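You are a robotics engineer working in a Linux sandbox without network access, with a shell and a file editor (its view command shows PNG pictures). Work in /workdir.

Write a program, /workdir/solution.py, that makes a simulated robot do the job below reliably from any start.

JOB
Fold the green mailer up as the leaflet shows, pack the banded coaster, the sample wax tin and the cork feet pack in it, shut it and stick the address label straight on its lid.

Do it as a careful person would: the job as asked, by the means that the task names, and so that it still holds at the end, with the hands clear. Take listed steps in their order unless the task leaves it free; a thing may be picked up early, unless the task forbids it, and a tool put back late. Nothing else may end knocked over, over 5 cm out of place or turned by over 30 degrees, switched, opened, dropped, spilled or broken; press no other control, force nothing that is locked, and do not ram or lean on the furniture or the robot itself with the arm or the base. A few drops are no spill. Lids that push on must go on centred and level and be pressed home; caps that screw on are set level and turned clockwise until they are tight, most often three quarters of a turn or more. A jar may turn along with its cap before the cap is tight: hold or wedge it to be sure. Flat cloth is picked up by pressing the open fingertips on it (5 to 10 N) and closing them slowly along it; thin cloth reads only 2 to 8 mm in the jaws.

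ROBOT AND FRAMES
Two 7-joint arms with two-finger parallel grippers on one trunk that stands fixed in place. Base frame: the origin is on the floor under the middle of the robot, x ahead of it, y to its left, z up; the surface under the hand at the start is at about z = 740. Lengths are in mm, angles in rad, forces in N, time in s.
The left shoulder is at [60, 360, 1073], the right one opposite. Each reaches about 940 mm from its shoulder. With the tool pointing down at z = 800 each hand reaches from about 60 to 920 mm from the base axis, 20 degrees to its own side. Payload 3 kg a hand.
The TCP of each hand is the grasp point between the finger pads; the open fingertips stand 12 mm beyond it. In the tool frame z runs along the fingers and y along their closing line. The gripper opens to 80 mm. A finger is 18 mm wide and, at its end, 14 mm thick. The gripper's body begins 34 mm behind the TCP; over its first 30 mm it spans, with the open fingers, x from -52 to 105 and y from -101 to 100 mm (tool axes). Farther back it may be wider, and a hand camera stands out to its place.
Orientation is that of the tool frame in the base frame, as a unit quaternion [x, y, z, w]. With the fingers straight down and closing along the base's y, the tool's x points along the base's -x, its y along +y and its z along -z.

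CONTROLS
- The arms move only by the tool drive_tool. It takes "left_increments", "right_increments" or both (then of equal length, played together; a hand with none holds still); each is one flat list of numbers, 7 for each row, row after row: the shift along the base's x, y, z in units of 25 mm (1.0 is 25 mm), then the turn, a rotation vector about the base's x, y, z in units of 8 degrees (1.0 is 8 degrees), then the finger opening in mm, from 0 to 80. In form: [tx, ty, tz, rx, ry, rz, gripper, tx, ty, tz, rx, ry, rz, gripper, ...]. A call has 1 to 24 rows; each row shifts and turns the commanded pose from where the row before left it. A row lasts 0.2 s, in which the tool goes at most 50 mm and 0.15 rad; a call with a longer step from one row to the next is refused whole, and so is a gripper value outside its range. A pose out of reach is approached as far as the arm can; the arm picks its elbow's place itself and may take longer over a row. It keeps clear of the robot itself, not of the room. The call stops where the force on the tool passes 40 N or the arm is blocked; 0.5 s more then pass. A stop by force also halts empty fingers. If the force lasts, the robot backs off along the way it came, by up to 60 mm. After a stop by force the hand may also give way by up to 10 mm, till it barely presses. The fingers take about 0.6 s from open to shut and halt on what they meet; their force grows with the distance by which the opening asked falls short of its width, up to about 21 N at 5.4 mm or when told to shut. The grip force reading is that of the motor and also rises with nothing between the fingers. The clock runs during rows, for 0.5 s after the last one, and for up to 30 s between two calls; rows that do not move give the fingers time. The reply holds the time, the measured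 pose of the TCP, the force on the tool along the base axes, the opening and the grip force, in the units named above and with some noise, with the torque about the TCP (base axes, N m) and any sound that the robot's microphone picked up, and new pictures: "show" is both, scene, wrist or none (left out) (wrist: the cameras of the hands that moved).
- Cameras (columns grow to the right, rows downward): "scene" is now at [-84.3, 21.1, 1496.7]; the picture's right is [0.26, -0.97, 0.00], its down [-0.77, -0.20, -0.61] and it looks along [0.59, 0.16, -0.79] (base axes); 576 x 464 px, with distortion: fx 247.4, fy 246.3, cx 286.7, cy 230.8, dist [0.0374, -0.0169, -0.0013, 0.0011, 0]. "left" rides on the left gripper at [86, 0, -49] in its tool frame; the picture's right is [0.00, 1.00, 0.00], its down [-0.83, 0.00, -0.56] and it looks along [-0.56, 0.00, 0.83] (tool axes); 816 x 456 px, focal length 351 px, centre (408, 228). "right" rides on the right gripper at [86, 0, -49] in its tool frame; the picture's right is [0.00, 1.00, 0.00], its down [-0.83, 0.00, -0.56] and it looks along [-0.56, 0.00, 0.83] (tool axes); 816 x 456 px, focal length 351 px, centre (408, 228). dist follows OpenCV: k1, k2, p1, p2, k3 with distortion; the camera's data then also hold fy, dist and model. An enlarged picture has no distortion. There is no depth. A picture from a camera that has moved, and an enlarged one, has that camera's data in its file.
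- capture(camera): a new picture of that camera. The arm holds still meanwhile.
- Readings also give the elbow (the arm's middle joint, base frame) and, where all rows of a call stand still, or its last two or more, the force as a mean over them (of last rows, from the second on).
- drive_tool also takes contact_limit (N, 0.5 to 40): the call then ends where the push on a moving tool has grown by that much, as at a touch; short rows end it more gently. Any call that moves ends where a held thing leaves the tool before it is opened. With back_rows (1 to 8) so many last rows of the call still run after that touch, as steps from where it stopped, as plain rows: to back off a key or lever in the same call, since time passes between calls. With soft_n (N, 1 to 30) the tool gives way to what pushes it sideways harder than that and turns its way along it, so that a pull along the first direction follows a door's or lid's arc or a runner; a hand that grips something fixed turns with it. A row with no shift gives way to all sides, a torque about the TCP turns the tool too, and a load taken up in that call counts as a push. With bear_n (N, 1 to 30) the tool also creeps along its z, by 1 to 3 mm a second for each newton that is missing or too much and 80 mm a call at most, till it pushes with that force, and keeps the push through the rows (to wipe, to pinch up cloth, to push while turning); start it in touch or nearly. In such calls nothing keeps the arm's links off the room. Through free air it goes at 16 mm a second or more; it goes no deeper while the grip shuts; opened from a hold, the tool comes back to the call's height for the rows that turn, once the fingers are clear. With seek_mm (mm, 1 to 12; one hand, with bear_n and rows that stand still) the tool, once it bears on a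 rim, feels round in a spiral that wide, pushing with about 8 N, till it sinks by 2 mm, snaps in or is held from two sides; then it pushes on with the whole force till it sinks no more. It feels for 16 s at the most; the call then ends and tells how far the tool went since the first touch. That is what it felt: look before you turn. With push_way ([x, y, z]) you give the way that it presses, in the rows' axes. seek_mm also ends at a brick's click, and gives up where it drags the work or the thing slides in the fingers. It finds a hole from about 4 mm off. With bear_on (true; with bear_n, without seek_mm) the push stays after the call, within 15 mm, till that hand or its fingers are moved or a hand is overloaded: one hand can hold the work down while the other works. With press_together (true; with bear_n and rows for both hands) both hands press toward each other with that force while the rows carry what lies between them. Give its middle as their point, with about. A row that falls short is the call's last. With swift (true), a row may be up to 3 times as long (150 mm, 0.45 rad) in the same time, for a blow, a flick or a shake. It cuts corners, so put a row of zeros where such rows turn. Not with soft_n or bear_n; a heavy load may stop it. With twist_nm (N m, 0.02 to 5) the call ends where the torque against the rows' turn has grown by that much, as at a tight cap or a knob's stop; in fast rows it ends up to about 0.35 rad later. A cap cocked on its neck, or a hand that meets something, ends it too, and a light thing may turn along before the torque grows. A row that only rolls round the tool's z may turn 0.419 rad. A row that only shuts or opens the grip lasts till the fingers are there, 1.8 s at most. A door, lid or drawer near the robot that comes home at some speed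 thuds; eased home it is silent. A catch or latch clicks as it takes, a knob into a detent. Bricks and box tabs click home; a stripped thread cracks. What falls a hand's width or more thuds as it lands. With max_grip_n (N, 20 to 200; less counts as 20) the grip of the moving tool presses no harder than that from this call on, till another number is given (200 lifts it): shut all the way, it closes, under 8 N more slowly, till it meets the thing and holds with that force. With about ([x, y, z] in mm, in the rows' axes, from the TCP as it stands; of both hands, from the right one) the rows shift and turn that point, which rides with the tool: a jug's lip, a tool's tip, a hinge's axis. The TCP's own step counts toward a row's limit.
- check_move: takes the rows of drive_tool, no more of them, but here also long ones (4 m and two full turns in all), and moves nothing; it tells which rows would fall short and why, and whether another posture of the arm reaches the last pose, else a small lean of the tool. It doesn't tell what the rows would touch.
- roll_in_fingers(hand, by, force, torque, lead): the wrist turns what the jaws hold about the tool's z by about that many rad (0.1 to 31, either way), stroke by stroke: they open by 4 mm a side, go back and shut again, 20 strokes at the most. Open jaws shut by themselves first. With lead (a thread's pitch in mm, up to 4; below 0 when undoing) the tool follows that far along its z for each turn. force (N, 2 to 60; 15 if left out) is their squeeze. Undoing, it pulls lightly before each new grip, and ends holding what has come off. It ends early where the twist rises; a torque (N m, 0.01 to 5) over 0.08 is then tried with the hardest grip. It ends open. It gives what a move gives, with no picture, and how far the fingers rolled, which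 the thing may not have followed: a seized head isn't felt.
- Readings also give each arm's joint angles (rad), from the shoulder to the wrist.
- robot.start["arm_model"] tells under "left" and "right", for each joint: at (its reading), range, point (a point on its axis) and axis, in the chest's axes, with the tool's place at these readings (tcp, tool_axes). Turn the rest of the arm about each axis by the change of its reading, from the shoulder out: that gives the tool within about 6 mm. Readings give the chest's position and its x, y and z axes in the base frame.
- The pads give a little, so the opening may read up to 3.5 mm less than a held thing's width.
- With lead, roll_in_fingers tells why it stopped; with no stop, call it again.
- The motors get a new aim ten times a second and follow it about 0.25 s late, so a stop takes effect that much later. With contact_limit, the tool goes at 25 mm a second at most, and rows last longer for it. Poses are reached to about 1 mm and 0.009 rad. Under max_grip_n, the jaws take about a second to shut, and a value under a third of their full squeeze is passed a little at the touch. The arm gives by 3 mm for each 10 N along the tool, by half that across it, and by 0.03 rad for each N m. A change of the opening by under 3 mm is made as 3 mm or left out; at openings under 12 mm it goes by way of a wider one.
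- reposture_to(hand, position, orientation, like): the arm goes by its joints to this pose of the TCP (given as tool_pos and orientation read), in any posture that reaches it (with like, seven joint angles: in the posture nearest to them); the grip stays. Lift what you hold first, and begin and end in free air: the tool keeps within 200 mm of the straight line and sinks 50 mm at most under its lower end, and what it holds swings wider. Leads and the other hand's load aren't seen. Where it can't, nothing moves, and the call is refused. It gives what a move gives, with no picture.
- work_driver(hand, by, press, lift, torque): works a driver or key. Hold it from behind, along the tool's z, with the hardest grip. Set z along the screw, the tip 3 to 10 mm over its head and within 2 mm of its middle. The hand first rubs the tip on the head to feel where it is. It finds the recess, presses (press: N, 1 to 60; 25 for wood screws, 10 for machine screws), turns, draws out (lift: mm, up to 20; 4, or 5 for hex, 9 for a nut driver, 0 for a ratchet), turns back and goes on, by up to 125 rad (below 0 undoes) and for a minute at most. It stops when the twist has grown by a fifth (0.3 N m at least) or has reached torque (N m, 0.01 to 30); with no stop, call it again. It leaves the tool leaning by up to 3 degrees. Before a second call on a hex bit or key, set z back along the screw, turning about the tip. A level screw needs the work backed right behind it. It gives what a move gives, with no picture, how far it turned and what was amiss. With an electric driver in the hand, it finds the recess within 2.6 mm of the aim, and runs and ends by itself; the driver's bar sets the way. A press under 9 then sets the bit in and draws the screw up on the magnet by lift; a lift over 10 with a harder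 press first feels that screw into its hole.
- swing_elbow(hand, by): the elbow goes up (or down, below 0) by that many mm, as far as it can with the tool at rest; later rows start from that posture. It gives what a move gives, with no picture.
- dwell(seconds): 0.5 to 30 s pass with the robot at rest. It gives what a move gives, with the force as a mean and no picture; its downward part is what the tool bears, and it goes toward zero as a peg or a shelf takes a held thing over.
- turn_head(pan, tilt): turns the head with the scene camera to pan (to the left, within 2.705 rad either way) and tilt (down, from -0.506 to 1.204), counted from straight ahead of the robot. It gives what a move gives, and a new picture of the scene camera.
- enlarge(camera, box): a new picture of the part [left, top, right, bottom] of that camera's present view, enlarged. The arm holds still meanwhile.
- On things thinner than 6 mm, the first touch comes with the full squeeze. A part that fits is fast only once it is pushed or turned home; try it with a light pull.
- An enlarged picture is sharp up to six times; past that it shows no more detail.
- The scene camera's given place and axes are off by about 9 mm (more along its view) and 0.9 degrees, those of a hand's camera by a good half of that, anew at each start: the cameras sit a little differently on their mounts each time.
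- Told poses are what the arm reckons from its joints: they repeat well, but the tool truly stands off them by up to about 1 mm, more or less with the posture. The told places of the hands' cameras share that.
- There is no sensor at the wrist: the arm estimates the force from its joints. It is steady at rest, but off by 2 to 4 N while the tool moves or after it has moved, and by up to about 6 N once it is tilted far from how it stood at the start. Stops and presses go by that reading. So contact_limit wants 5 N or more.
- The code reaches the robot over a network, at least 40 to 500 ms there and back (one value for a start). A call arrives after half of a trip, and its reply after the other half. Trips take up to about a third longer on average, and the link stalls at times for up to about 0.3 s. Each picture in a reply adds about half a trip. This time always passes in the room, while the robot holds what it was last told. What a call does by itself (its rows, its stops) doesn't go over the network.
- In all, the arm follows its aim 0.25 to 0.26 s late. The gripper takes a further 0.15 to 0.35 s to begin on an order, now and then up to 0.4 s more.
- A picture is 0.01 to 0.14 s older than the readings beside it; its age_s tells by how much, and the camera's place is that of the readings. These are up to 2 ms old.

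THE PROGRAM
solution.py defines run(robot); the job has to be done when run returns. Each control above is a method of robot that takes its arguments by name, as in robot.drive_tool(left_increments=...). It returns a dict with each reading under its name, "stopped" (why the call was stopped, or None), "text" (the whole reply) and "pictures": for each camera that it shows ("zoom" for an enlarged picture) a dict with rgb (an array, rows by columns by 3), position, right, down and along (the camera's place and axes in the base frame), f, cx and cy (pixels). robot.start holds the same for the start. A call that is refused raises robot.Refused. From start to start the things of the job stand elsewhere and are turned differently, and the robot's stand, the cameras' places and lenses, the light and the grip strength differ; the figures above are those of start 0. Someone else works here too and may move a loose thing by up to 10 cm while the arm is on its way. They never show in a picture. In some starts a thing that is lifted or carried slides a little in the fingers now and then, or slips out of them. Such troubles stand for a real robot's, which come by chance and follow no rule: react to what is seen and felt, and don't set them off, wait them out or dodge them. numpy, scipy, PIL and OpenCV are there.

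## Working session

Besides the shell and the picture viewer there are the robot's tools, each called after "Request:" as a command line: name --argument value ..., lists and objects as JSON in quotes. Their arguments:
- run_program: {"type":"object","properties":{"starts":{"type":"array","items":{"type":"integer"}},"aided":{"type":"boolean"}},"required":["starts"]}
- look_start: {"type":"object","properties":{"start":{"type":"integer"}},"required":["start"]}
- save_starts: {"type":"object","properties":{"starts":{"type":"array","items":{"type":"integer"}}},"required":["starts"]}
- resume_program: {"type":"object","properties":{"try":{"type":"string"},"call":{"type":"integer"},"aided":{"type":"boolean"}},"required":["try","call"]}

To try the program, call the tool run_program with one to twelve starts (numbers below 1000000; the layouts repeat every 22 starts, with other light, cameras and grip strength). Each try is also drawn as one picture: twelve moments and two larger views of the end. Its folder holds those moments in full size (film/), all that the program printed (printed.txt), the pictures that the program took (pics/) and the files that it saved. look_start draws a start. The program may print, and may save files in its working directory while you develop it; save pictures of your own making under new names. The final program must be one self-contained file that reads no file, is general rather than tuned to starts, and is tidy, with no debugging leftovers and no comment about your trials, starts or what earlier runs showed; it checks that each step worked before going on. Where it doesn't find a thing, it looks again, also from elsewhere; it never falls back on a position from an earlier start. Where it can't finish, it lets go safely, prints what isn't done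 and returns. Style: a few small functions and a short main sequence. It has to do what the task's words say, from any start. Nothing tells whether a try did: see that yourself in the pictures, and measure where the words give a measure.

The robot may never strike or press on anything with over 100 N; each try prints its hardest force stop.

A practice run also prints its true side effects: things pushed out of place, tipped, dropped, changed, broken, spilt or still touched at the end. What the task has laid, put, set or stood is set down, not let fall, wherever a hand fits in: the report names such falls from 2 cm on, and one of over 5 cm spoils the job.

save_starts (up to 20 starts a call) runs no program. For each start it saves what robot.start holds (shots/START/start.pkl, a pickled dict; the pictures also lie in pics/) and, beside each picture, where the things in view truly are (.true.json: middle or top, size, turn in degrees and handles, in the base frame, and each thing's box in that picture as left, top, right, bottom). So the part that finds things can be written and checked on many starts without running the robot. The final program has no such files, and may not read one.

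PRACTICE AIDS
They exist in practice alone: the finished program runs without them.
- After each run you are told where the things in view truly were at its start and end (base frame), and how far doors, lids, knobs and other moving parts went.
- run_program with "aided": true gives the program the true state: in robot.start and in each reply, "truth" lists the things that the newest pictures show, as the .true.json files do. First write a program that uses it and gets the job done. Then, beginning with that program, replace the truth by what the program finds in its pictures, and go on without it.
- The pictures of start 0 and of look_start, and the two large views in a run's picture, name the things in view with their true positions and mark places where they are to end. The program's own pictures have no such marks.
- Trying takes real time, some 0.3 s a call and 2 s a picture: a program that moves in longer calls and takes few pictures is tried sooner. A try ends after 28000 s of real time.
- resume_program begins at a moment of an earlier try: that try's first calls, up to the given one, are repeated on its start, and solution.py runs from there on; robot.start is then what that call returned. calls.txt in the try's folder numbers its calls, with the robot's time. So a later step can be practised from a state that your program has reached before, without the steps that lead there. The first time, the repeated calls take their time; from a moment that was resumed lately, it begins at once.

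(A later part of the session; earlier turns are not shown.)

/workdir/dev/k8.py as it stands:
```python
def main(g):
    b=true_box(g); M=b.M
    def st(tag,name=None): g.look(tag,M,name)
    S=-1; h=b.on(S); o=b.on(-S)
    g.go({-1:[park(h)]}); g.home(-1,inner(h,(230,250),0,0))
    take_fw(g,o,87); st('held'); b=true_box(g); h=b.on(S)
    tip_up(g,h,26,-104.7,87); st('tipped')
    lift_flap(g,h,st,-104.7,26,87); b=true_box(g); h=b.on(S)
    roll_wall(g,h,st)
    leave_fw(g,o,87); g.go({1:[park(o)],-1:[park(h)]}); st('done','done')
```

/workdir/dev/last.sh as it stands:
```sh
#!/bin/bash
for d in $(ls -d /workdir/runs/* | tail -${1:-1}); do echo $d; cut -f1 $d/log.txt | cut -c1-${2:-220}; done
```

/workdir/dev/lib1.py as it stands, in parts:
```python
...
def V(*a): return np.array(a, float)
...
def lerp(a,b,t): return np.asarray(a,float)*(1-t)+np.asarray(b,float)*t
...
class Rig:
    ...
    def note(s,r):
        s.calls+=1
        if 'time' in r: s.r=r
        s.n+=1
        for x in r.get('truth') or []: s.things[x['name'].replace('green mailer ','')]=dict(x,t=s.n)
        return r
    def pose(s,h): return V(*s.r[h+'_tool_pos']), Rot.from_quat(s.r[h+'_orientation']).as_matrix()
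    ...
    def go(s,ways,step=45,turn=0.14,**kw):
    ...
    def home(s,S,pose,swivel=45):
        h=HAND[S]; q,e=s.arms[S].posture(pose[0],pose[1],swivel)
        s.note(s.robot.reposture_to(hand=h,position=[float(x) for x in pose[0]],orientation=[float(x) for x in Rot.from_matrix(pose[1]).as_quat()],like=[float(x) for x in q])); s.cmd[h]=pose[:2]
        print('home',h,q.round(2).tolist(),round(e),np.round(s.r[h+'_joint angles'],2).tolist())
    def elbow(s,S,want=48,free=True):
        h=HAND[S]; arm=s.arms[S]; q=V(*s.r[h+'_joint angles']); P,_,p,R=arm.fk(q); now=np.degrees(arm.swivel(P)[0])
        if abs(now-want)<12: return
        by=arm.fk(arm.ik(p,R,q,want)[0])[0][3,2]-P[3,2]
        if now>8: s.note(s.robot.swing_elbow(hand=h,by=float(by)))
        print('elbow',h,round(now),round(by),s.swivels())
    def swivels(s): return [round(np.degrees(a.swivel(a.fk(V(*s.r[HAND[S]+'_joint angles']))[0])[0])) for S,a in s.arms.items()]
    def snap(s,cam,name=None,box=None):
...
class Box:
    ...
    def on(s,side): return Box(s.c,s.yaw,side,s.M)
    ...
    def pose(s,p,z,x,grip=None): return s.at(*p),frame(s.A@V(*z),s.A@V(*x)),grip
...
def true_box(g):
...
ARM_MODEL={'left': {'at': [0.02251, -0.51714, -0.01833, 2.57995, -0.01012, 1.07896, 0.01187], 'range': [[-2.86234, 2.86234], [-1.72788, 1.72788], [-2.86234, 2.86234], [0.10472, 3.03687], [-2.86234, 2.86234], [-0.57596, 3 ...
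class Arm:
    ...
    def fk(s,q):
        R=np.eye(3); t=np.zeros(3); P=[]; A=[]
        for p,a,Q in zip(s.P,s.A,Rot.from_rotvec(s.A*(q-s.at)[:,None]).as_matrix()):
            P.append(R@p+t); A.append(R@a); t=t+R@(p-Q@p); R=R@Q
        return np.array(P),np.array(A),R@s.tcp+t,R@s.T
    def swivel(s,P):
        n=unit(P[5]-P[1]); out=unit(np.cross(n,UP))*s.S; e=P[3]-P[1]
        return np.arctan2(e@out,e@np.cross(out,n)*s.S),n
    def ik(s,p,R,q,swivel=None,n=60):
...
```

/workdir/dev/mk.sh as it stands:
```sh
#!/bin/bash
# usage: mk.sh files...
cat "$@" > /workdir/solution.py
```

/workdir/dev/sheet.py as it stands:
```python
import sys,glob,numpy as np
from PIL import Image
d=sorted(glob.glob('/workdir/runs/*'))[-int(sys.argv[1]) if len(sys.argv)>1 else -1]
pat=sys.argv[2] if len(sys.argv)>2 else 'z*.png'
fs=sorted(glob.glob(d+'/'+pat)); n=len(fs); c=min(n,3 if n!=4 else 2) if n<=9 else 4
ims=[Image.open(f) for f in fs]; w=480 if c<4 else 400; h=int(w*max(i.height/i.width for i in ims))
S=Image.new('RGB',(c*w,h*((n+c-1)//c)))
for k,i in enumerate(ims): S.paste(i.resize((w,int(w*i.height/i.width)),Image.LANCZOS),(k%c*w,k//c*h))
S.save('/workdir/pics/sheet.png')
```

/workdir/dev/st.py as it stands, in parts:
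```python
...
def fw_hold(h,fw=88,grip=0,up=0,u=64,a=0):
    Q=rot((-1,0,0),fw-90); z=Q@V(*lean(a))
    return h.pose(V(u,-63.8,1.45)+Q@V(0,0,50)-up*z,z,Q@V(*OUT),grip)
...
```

```bash
cd /workdir; cat > dev/t1.py <<'E'
import re,sys,json
exec(open('/workdir/dev/lib1.py').read())
st={'arm_model':ARM_MODEL,'chest position':[0,0,1073],'chest axes':np.eye(3).tolist()}
arms={S:Arm(st,S) for S in (-1,1)}
def sw(a,q): return np.degrees(a.swivel(a.fk(np.array(q))[0])[0])
def sim(a,q,q2,W=None):
    _,_,p,R=a.fk(q); _,_,p2,R2=a.fk(q2); rv=Rot.from_matrix(R2@R.T).as_rotvec(); n=int(max(np.linalg.norm(p2-p)/10,np.linalg.norm(rv)/0.05))+1
    for k in range(1,n+1): q,_=a.ik(lerp(p,p2,k/n),Rot.from_rotvec(rv*k/n).as_matrix()@R,q,None,5)
    return q
for run in sys.argv[1:]:
    prev=None
    for l in open('/workdir/runs/%s/log.txt'%run):
        m=re.search(r'J (\[.*?\]) (\[.*?\])',l)
        if l.startswith(('home','elbow')): prev=None
        if not m: continue
        Q=[np.array(json.loads(x)) for x in m.groups()]
        if prev:
            for S,q0,q1 in zip((-1,1),prev,Q):
                a=arms[S]
                if abs(sw(a,q0)-sw(a,q1))>4: print(l[:14],S,'%.0f -> %.0f pred %.0f'%(sw(a,q0),sw(a,q1),sw(a,sim(a,q0,q1))),q1.round(2).tolist())
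        prev=Q
a=arms[-1]; q=V(1.5,-0.85,-0.97,2.92,-1.07,0.91,-0.35); _,_,p,R=a.fk(q)
for k in range(18):
    if k%3==0: print(k*10,round(sw(a,q)),q.round(2).tolist(),a.fk(q)[0][3])
    q,_=a.ik(p-V(0,0,10*k+10),R,q,None,5)
E
python3 dev/t1.py 064_start1 067_start1 073_start1
```

```text
#7 pin | BW=74 1 32 -> 41 pred 42 [-0.44, 0.74, 1.33, 2.18, -0.77, 0.99, -0.07]
#9 t=125 dv=-3 1 41 -> 52 pred 53 [-0.3, 1.02, 1.16, 1.67, -0.57, 1.33, -0.42]
#15 75 | BW=77 1 51 -> 27 pred 27 [-0.38, 0.49, 1.27, 2.27, -0.95, 0.83, 0.11]
#17 down | BW= 1 27 -> 35 pred 36 [-0.12, 0.74, 1.0, 2.3, -1.09, 0.7, 0.29]
#19 FW120 | BW 1 35 -> 55 pred 54 [-0.31, 1.11, 1.1, 2.08, -0.68, 0.98, -0.21]
#21 free | BW= 1 55 -> 18 pred 21 [-0.09, 0.34, 1.18, 2.45, -1.03, 0.72, 0.49]
#29 F149 | BW= -1 44 -> 40 pred 41 [2.29, -0.75, -1.97, 2.57, -1.31, 0.71, 0.2]
#45 B152 | BW= -1 47 -> 25 pred 26 [2.56, -0.6, -2.32, 2.49, -0.86, 0.22, 0.28]
#49 rel | FW=8 -1 25 -> 31 pred 31 [1.75, -0.54, -1.66, 2.62, -0.6, 0.49, -0.08]
#53 free | LBE -1 31 -> 40 pred 40 [1.13, -0.76, -1.01, 2.65, -0.72, 1.09, -0.3]
#67 ABORT | BW 1 39 -> 54 pred 43 [-1.01, 1.05, 1.11, 2.43, -2.0, 0.44, 0.22]
#10 tipped | B -1 2 -> 22 pred 22 [-1.03, 0.38, 1.32, 2.88, 0.09, 0.1, -1.58]
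#14 F149 | BW= 1 53 -> 39 pred 43 [-0.32, 0.72, 1.25, 2.21, -0.92, 0.95, 0.68]
#21 behind | F 1 39 -> 46 pred 41 [-0.78, 0.82, 1.37, 2.32, -1.37, 0.88, -0.01]
#38 by | BW=69 1 40 -> 46 pred 44 [-1.41, 0.81, 1.57, 2.81, -1.21, 0.6, 1.43]
#46 flap90 | F -1 21 -> 2 pred 2 [0.37, 0.22, 0.15, 2.78, -0.3, 0.11, -0.95]
#46 flap90 | F 1 46 -> 42 pred 43 [-0.8, 0.75, 1.34, 2.54, -1.19, 0.55, 1.67]
#49 flap | BW= 1 42 -> 46 pred 47 [-1.4, 0.81, 1.68, 2.78, -1.1, 0.65, 1.43]
#55 carried |  1 46 -> 38 pred 40 [-0.49, 0.77, 1.07, 2.39, -1.22, 0.58, 1.72]
#10 lid back | -1 -2 -> -24 pred -0 [1.14, 0.55, -0.88, 2.41, -1.98, -0.42, 0.68]
0 41 [1.5, -0.85, -0.97, 2.92, -1.07, 0.91, -0.35] [ 113.2  571.  1316.6]
30 37 [1.53, -0.75, -1.06, 2.93, -1.16, 0.79, -0.3] [ 124.9  548.  1332.1]
60 32 [1.6, -0.62, -1.17, 2.93, -1.25, 0.66, -0.23] [ 140.   515.  1349.1]
90 25 [1.72, -0.45, -1.32, 2.91, -1.33, 0.49, -0.14] [ 156.6  467.2 1366.1]
120 14 [2.04, -0.23, -1.64, 2.87, -1.42, 0.28, -0.02] [ 169.2  394.  1379. ]
150 19 [2.38, -0.37, -2.01, 2.8, -1.68, 0.36, 0.19] [ 217.7  407.6 1355. ]
```

```bash
cd /workdir; cat > dev/k9.py <<'E'
def main(g):
    b=true_box(g); M=b.M; o=b.on(-1); g.strict=False
    def say(r): g.note(r); print([l[:300] for l in r['text'].split('\n') if not l.startswith(('left_','right_','time','chest','head','stops','left joints','right joints'))],g.swivels(),g.r['left_joint angles'],g.r['left_elbow'])
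    p,R=g.pose('left')
    for dz in (0,30,60,100):
        try: g.home(-1,(p+V(0,0,dz),R),50); print('ok',dz); break
        except Exception as e: print(dz,e)
    g.home(-1,fw_hold(o,78,50,170))
    for up in (130,90,50):
        g.go({-1:[fw_hold(o,78,50,up)]}); print(up,g.swivels(),g.r['left_elbow'])
        for by in (-15,-40): say(g.robot.swing_elbow(hand='left',by=by))
E
dev/mk.sh dev/lib1.py dev/st.py dev/k9.py
```

```text
(no output)
```

Request:
resume_program --try "080_start1" --call 195 --aided true

```text
start 1: the program ran to its end; ended at 273 s after 12 calls; force stops 0; side effects: none; picture: runs/082_start1/film.png
truly, at the start (base frame, mm): green mailer middle [410.0, 85.0, 741.0], turned -99.0 degrees; banded coaster middle [322.0, 318.0, 791.0], turned -90.0 degrees; green mailer inside top [414.0, 84.0, 743.0], turned -99.0 degrees; sample wax tin middle [341.0, 425.0, 748.0], turned -175.0 degrees; cork feet pack middle [503.0, 432.0, 748.0], turned 126.0 degrees; address label middle [426.0, -325.0, 815.0], turned -77.0 degrees; green mailer left inner wall middle [443.0, 292.0, 741.0], turned to 0.0 degrees (shut 90.0, open 0.0); green mailer left wall top middle [437.0, 257.0, 741.0], turned to 0.0 degrees (shut 90.0, open 0.0); coaster stand middle [322.0, 318.0, 748.0], turned -80.0 degrees; green mailer tuck flap middle [693.0, 40.0, 741.0], turned to -0.0 degrees (shut 90.0, open 0.0); green mailer right lid wing middle [584.0, -61.0, 741.0], turned to 0.0 degrees (shut 90.0, open 0.0); green mailer left outer wall middle [432.0, 220.0, 741.0], turned to 0.0 degrees (shut 90.0, open 0.0); green mailer lid middle [601.0, 55.0, 741.0], turned to -0.0 degrees (shut 90.0, open 0.0); green mailer left front ear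 middle [335.0, 227.0, 741.0], turned to -0.0 degrees (shut 90.0, open 0.0); green mailer left back ear middle [525.0, 197.0, 741.0], turned to 0.0 degrees (shut 90.0, open 0.0); mailer leaflet middle [650.0, -335.0, 873.0], turned -94.0 degrees
truly, at the end (base frame, mm): green mailer middle [437.0, 81.0, 741.0], turned -102.0 degrees; banded coaster middle [322.0, 318.0, 791.0], turned -90.0 degrees; green mailer inside top [441.0, 81.0, 743.0], turned -102.0 degrees; sample wax tin middle [341.0, 425.0, 748.0], turned -175.0 degrees; address label middle [426.0, -325.0, 815.0], turned -77.0 degrees; green mailer right wall top middle [416.0, -16.0, 809.0], turned to 90.3 degrees (shut 90.0, open 0.0); green mailer right inner wall middle [417.0, -13.0, 775.0], turned to 89.0 degrees (shut 90.0, open 0.0); green mailer right outer wall middle [415.0, -20.0, 775.0], turned to 89.6 degrees (shut 90.0, open 0.0); green mailer right front ear middle [380.0, -9.0, 775.0], turned to 89.5 degrees (shut 90.0, open 0.0); green mailer left front ear middle [423.0, 189.0, 775.0], turned to 84.9 degrees (shut 90.0, open 0.0); green mailer front wall middle [373.0, 95.0, 775.0], turned to 87.2 degrees (shut 90.0, open 0.0); green mailer lid middle [505.0, 67.0, 871.0], turned to -0.7 degrees (shut 90.0, open 0.0); green mailer back wall middle [501.0, 68.0, 775.0], turned to 88.0 degrees (shut 90.0, open 0.0); green mailer left back ear middle [495.0, 176.0, 775.0], turned to 79.5 degrees (shut 90.0, open 0.0); green mailer left outer wall middle [466.0, 215.0, 742.0], turned to 0.2 degrees (shut 90.0, open 0.0); green mailer left lid wing middle [530.0, 181.0, 872.0], turned to -1.0 degrees (shut 90.0, open 0.0)
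truly, parts that move: green mailer left inner wall turns from 90 (shut) to 0 (open) degrees: 0 at the start, 0 to 0 on the way, 0 at the end; green mailer left wall top turns from 90 (shut) to 0 (open) degrees: 0 at the start, 0 to 0 on the way, 0 at the end; green mailer tuck flap turns from 90 (shut) to 0 (open) degrees: -0 at the start, -0 to 0.7 on the way, 0.7 at the end; green mailer right lid wing turns from 90 (shut) to 0 (open) degrees: 0 at the start, 0 to 0 on the way, 0 at the end; green mailer left outer wall turns from 90 (shut) to 0 (open) degrees: 0 at the start, 0 to 0.2 on the way, 0.2 at the end; green mailer lid turns from 90 (shut) to 0 (open) degrees: -0 at the start, -0.7 to -0 on the way, -0.7 at the end; green mailer left front ear turns from 90 (shut) to 0 (open) degrees: -0 at the start, -0 to 84.9 on the way, 84.9 at the end; green mailer left back ear turns from 90 (shut) to 0 (open) degrees: 0 at the start, 0 to 79.5 on the way, 79.5 at the end
```

```bash
cd /workdir; dev/last.sh 1 500
```

```text
/workdir/runs/082_start1
home left [1.76, -0.87, -1.58, 2.79, -1.65, 0.82, -0.23] 0 [1.76, -0.82, -1.58, 2.79, -1.63, 0.77, -0.23]
ok 0
home left [1.52, -0.9, -1.04, 2.89, -1.12, 0.95, -0.39] 0 [1.47, -0.84, -0.99, 2.9, -1.08, 0.89, -0.42]
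130 [36, 38] [130.1, 537.0, 1337.9]
[] [38, 38] [1.573, -0.728, -1.171, 2.887, -1.213, 0.764, -0.342] [135.8, 546.1, 1330.1]
[] [48, 38] [1.66, -0.888, -1.26, 2.873, -1.319, 0.918, -0.29] [159.0, 581.1, 1292.0]
90 [34, 38] [169.9, 512.1, 1339.9]
[] [34, 38] [1.751, -0.609, -1.407, 2.847, -1.36, 0.635, -0.239] [169.9, 512.1, 1339.9]
['left hand out of reach, approached as far as the arm can: row 1'] [34, 38] [1.751, -0.609, -1.407, 2.847, -1.36, 0.635, -0.239] [169.9, 512.1, 1339.9]
50 [29, 38] [206.1, 473.0, 1341.9]
[] [33, 38] [2.009, -0.571, -1.702, 2.784, -1.531, 0.565, -0.11] [209.9, 487.9, 1333.2]
[] [44, 38] [1.972, -0.761, -1.682, 2.784, -1.607, 0.742, -0.11] [223.1, 535.1, 1295.0]
```

```bash
cd /workdir; python3 - <<'E'
s=open('dev/lib1.py').read()
a=s.index('    def elbow('); b=s.index('    def swivels')
s=s[:a]+'''    def elbow(s,S,want=58):
        h=HAND[S]; arm=s.arms[S]; q=V(*s.r[h+'_joint angles']); P,_,p,R=arm.fk(q); now=np.degrees(arm.swivel(P)[0])
        if abs(now-want)<12: return
        for w in np.linspace(now,want,8): q=arm.ik(p,R,q,w)[0]
        p,R=s.cmd[h]
        try: s.note(s.robot.reposture_to(hand=h,position=[float(x) for x in p],orientation=[float(x) for x in Rot.from_matrix(R).as_quat()],like=[float(x) for x in q]))
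        except s.robot.Refused: print('REFUSED')
        print('elbow',h,round(now),s.swivels())
'''+s[b:]
open('dev/lib1.py','w').write(s)
E
sed -i 's/g.go({-1:\[park(h)\]}); g.home/g.home(-1,g.pose("left"),50); g.go({-1:[park(h)]}); g.home/' dev/k8.py; dev/mk.sh dev/lib1.py dev/st.py dev/k8.py
```

```text
(no output)
```

Request:
resume_program --try "080_start1" --call 195 --aided true

```text
start 1: the program ran to its end; ended at 316 s after 56 calls; force stops 0; side effects: none; picture: runs/083_start1/film.png
truly, at the start (base frame, mm): green mailer middle [410.0, 85.0, 741.0], turned -99.0 degrees; banded coaster middle [322.0, 318.0, 791.0], turned -90.0 degrees; green mailer inside top [414.0, 84.0, 743.0], turned -99.0 degrees; sample wax tin middle [341.0, 425.0, 748.0], turned -175.0 degrees; cork feet pack middle [503.0, 432.0, 748.0], turned 126.0 degrees; address label middle [426.0, -325.0, 815.0], turned -77.0 degrees; green mailer left inner wall middle [443.0, 292.0, 741.0], turned to 0.0 degrees (shut 90.0, open 0.0); green mailer left wall top middle [437.0, 257.0, 741.0], turned to 0.0 degrees (shut 90.0, open 0.0); coaster stand middle [322.0, 318.0, 748.0], turned -80.0 degrees; green mailer tuck flap middle [693.0, 40.0, 741.0], turned to -0.0 degrees (shut 90.0, open 0.0); green mailer right lid wing middle [584.0, -61.0, 741.0], turned to 0.0 degrees (shut 90.0, open 0.0); green mailer left outer wall middle [432.0, 220.0, 741.0], turned to 0.0 degrees (shut 90.0, open 0.0); green mailer lid middle [601.0, 55.0, 741.0], turned to -0.0 degrees (shut 90.0, open 0.0); green mailer left front ear middle [335.0, 227.0, 741.0], turned to -0.0 degrees (shut 90.0, open 0.0); green mailer left back ear middle [525.0, 197.0,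 741.0], turned to 0.0 degrees (shut 90.0, open 0.0); mailer leaflet middle [650.0, -335.0, 873.0], turned -94.0 degrees
truly, at the end (base frame, mm): green mailer middle [437.0, 82.0, 741.0], turned -102.0 degrees; banded coaster middle [322.0, 318.0, 791.0], turned -90.0 degrees; green mailer inside top [441.0, 82.0, 743.0], turned -102.0 degrees; sample wax tin middle [341.0, 425.0, 748.0], turned -175.0 degrees; cork feet pack middle [503.0, 432.0, 748.0], turned 126.0 degrees; address label middle [426.0, -325.0, 815.0], turned -77.0 degrees; green mailer left lid wing middle [531.0, 182.0, 872.0], turned to -1.0 degrees (shut 90.0, open 0.0); green mailer right lid wing middle [482.0, -47.0, 872.0], turned to -1.3 degrees (shut 90.0, open 0.0); green mailer left wall top middle [468.0, 224.0, 797.0], turned to 56.5 degrees (shut 90.0, open 0.0); green mailer left inner wall middle [461.0, 192.0, 811.0], turned to 52.8 degrees (shut 90.0, open 0.0); green mailer right wall top middle [416.0, -16.0, 809.0], turned to 90.1 degrees (shut 90.0, open 0.0); green mailer left outer wall middle [463.0, 204.0, 768.0], turned to 51.1 degrees (shut 90.0, open 0.0); green mailer tuck flap middle [510.0, 67.0, 963.0], turned to 0.6 degrees (shut 90.0, open 0.0); green mailer right outer wall middle [415.0, -19.0, 775.0], turned to 89.6 degrees (shut 90.0, open 0.0); green mailer left front ear middle [423.0, 190.0, 775.0], turned to 85.8 degrees (shut 90.0, open 0.0); green mailer right front ear middle [380.0, -8.0, 775.0], turned to 89.5 degrees (shut 90.0, open 0.0)
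truly, parts that move: green mailer left inner wall turns from 90 (shut) to 0 (open) degrees: 0 at the start, 0 to 90.3 on the way, 52.8 at the end; green mailer left wall top turns from 90 (shut) to 0 (open) degrees: 0 at the start, 0 to 98.4 on the way, 56.5 at the end; green mailer tuck flap turns from 90 (shut) to 0 (open) degrees: -0 at the start, -0 to 0.7 on the way, 0.6 at the end; green mailer right lid wing turns from 90 (shut) to 0 (open) degrees: 0 at the start, -1.3 to 0 on the way, -1.3 at the end; green mailer left outer wall turns from 90 (shut) to 0 (open) degrees: 0 at the start, 0 to 90.4 on the way, 51.1 at the end; green mailer lid turns from 90 (shut) to 0 (open) degrees: -0 at the start, -0.7 to -0 on the way, -0.6 at the end; green mailer left front ear turns from 90 (shut) to 0 (open) degrees: -0 at the start, -0 to 90 on the way, 85.8 at the end; green mailer left back ear turns from 90 (shut) to 0 (open) degrees: 0 at the start, 0 to 90 on the way, 85.1 at the end
```

```bash
cd /workdir; dev/last.sh 1 200; python3 dev/sheet.py
```

```text
/workdir/runs/083_start1
home left [1.76, -0.87, -1.58, 2.79, -1.65, 0.82, -0.23] 0 [1.76, -0.82, -1.58, 2.79, -1.63, 0.77, -0.23]
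home left [1.4, -0.78, -1.22, 2.49, -0.81, 1.14, 0.51] 0 [1.43, -0.83, -1.23, 2.48, -0.85, 1.18, 0.54]
#7 held | BW=88 FW=87 LBE=80 LFE=85 LLW=-1 RFE=90 RIW=89 ROW=90 RWT=90 | [437, 82, 742] -102.0 0 L [-0.4 -1.2  0. ] 80.0 R [-1.1  1.3  2.5] 2.6 sw [48, 50] 
#9 tipped | BW=88 FW=87 LFE=85 LIW=1 LWT=1 RFE=90 RIW=89 ROW=90 RWT=90 | [434, 71, 787] -102.0 26 L [-0.3 -0.5 -0.3] 80.0 R [-1.1  0.7 -0.3] 2.6 sw [48, 52] 
#13 by | BW=88 FW=87 LBE=80 LIW=1 LWT=1 RFE=90 RIW=89 ROW=90 RWT=90 | [434, 71, 787] -102.0 26 L [-0.6 -1.  -0.1] 0.0 R [-1.  -0.3  0.8] 2.6 sw [48, 52] 
#15 0 | BW=88 FW=87 LBE=80 LIW=1 LOW=2 LWT=1 RFE=90 RIW=89 ROW=90 RWT=90 | [434, 71, 786] -102.0 26 L [-3.1 -0.3  1.7] 0.0 R [ 2.4  0.3 -0.6] 2.6 sw [50, 52] 
#17 12 | BW=88 FW=87 LBE=80 LIW=5 LOW=9 LWT=5 RFE=90 RIW=89 ROW=90 RWT=90 | [434, 71, 787] -102.0 26 L [-2.3  0.3 -0.8] 0.0 R [ 0.9 -0.5 -2.1] 2.6 sw [53, 52] 
#19 28 | FW=88 LBE=80 LFE=85 LIW=9 LOW=19 LWT=10 RFE=90 RIW=89 ROW=90 RWT=90 | [435, 76, 776] -102.0 20 L [-3.3 -0.4  1.7] 0.0 R [ 3.5 -0.2  0.7] 2.6 sw [53, 50] 
#21 46 | FW=88 LFE=85 LIW=9 LLW=-1 LOW=38 LWT=10 RFE=90 RIW=89 ROW=90 RWT=90 | [436, 80, 760] -102.0 10 L [-2.3 -0.9  0.4] 0.0 R [ 1.3 -0.9  1.2] 2.5 sw [52, 48] 
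#23 65 | FW=88 LFE=86 LIW=7 LLW=-1 LOW=59 LWT=7 RFE=90 RIW=89 ROW=90 RWT=90 | [437, 82, 742] -102.0 0 L [-1.5 -0.9  0.5] 0.0 R [2.5 0.7 1.5] 2.5 sw [51, 49] 
#25 76 | FW=88 LFE=88 LIW=6 LLW=-1 LOW=71 LWT=7 RFE=90 RIW=89 ROW=90 RWT=90 | [437, 83, 743] -102.0 1 L [-1.8 -1.6  1.4] 0.0 R [ 1.1 -0.6  0.7] 2.6 sw [50, 49] 
#27 84 | FW=88 LFE=88 LIW=6 LLW=-1 LOW=80 LWT=6 RFE=90 RIW=89 ROW=90 RWT=90 | [437, 82, 742] -102.0 0 L [-1.1 -1.8 -1.1] 0.0 R [ 0.3 -0.9  1.7] 2.5 sw [50, 49] 
#29 91 | FW=88 LFE=89 LIW=6 LLW=-1 LOW=87 LWT=6 RFE=90 RIW=89 ROW=90 RWT=90 | [437, 82, 742] -102.0 0 L [-0.7 -1.3 -1. ] 0.0 R [1.7 0.3 2.1] 2.5 sw [49, 49] 
#31 25 | FW=88 LFE=90 LIW=13 LLW=-1 LOW=90 LWT=15 RFE=90 RIW=89 ROW=90 RWT=90 | [437, 82, 742] -102.0 0 L [-0.3 -1.3  1.7] 40.0 R [1.9 0.6 1.6] 2.6 sw [53, 49] 
#33 50 | FW=88 LFE=90 LIW=14 LLW=-1 LOW=90 LWT=35 RFE=90 RIW=89 ROW=90 RWT=90 | [437, 82, 742] -102.0 0 L [ 0.3 -0.5  3.2] 70.1 R [1.2 0.2 0.1] 2.6 sw [52, 49] 
#35 75 | BW=87 FW=87 LBE=90 LFE=90 LIW=13 LOW=90 LWT=56 RFE=90 RIW=89 ROW=90 RWT=90 | [437, 82, 742] -102.0 0 L [-2.1 -0.8  1.9] 69.9 R [2.5 0.  3. ] 2.6 sw [51, 49] 
#37 95 | BW=88 FW=87 LBE=90 LFE=90 LIW=11 LOW=90 LWT=78 RFE=90 RIW=89 ROW=90 RWT=90 | [437, 82, 742] -102.0 0 L [-0.4 -0.2  1.1] 66.0 R [-0.   0.6  1.4] 2.6 sw [47, 49] 
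#39 115 | BW=88 FW=87 LBE=90 LFE=90 LIW=12 LOW=89 LWT=98 RFE=90 RIW=89 ROW=90 RWT=90 | [437, 82, 741] -102.0 0 L [ 0.6 -1.   2. ] 58.0 R [-1.7  2.   1.2] 2.6 sw [43, 49] 
#41 130 | BW=88 FW=87 LBE=90 LFE=90 LIW=29 LOW=89 LWT=98 RFE=90 RIW=89 ROW=90 RWT=90 | [437, 83, 742] -102.0 0 L [ 1.6 -0.8  1.5] 52.3 R [-0.8 -0.3  0.4] 2.6 sw [39, 49] 
#43 w20 | BW=88 FW=87 LBE=90 LFE=90 LIW=63 LOW=90 LWT=98 RFE=90 RIW=89 ROW=90 RWT=90 | [437, 83, 742] -102.0 0 L [1.6 1.7 2.1] 22.4 R [-0.5 -0.1  0.8] 2.6 sw [40, 49] 
#45 w7 | BW=88 FW=87 LBE=90 LFE=90 LIW=86 LOW=89 LWT=82 RFE=90 RIW=89 ROW=90 RWT=90 | [437, 84, 741] -102.0 0 L [ 3.5 -0.9  3.7] 17.0 R [-3.3  1.3 -0.1] 2.6 sw [40, 49] 
#47 f | BW=88 FW=87 LBE=90 LFE=90 LIW=90 LOW=90 LWT=78 RFE=90 RIW=89 ROW=90 RWT=90 | [437, 84, 741] -102.0 0 L [ 1.9 -4.6 27.5] 16.5 R [-2.7  1.5 -0.8] 2.6 sw [40, 49] 
#49 f14 | BW=88 FW=87 LBE=90 LFE=90 LIW=90 LOW=89 LWT=79 RFE=90 RIW=89 ROW=90 RWT=90 | [437, 84, 741] -102.0 0 L [ 2.6 -2.8 26.7] 17.5 R [-4.6  2.   1.8] 2.6 sw [40, 49] 
SHORT left [  0.2   0.7 -15.5] 0 [ 2.1 -0.7 -1.8  2.5 -1.1  0.8  1. ]
#52 off | BW=88 FW=87 LBE=85 LFE=86 LIW=53 LLW=-1 LWT=56 RFE=90 RIW=89 ROW=90 RWT=90 | [437, 83, 742] -102.0 0 L [-0.3 -0.6  0.1] 26.5 R [-0.4 -0.5  0.5] 2.6 sw [38, 49] 
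#56 done | FW=87 LFE=86 LIW=53 LLW=-1 LOW=51 LWT=56 RFE=90 RLW=-1 ROW=90 RWT=90 | [437, 82, 741] -102.0 0 L [ 0.3 -1.2 -0.8] 26.5 R [0.8 0.6 1.3] 44.1 sw [57, 53] 
```

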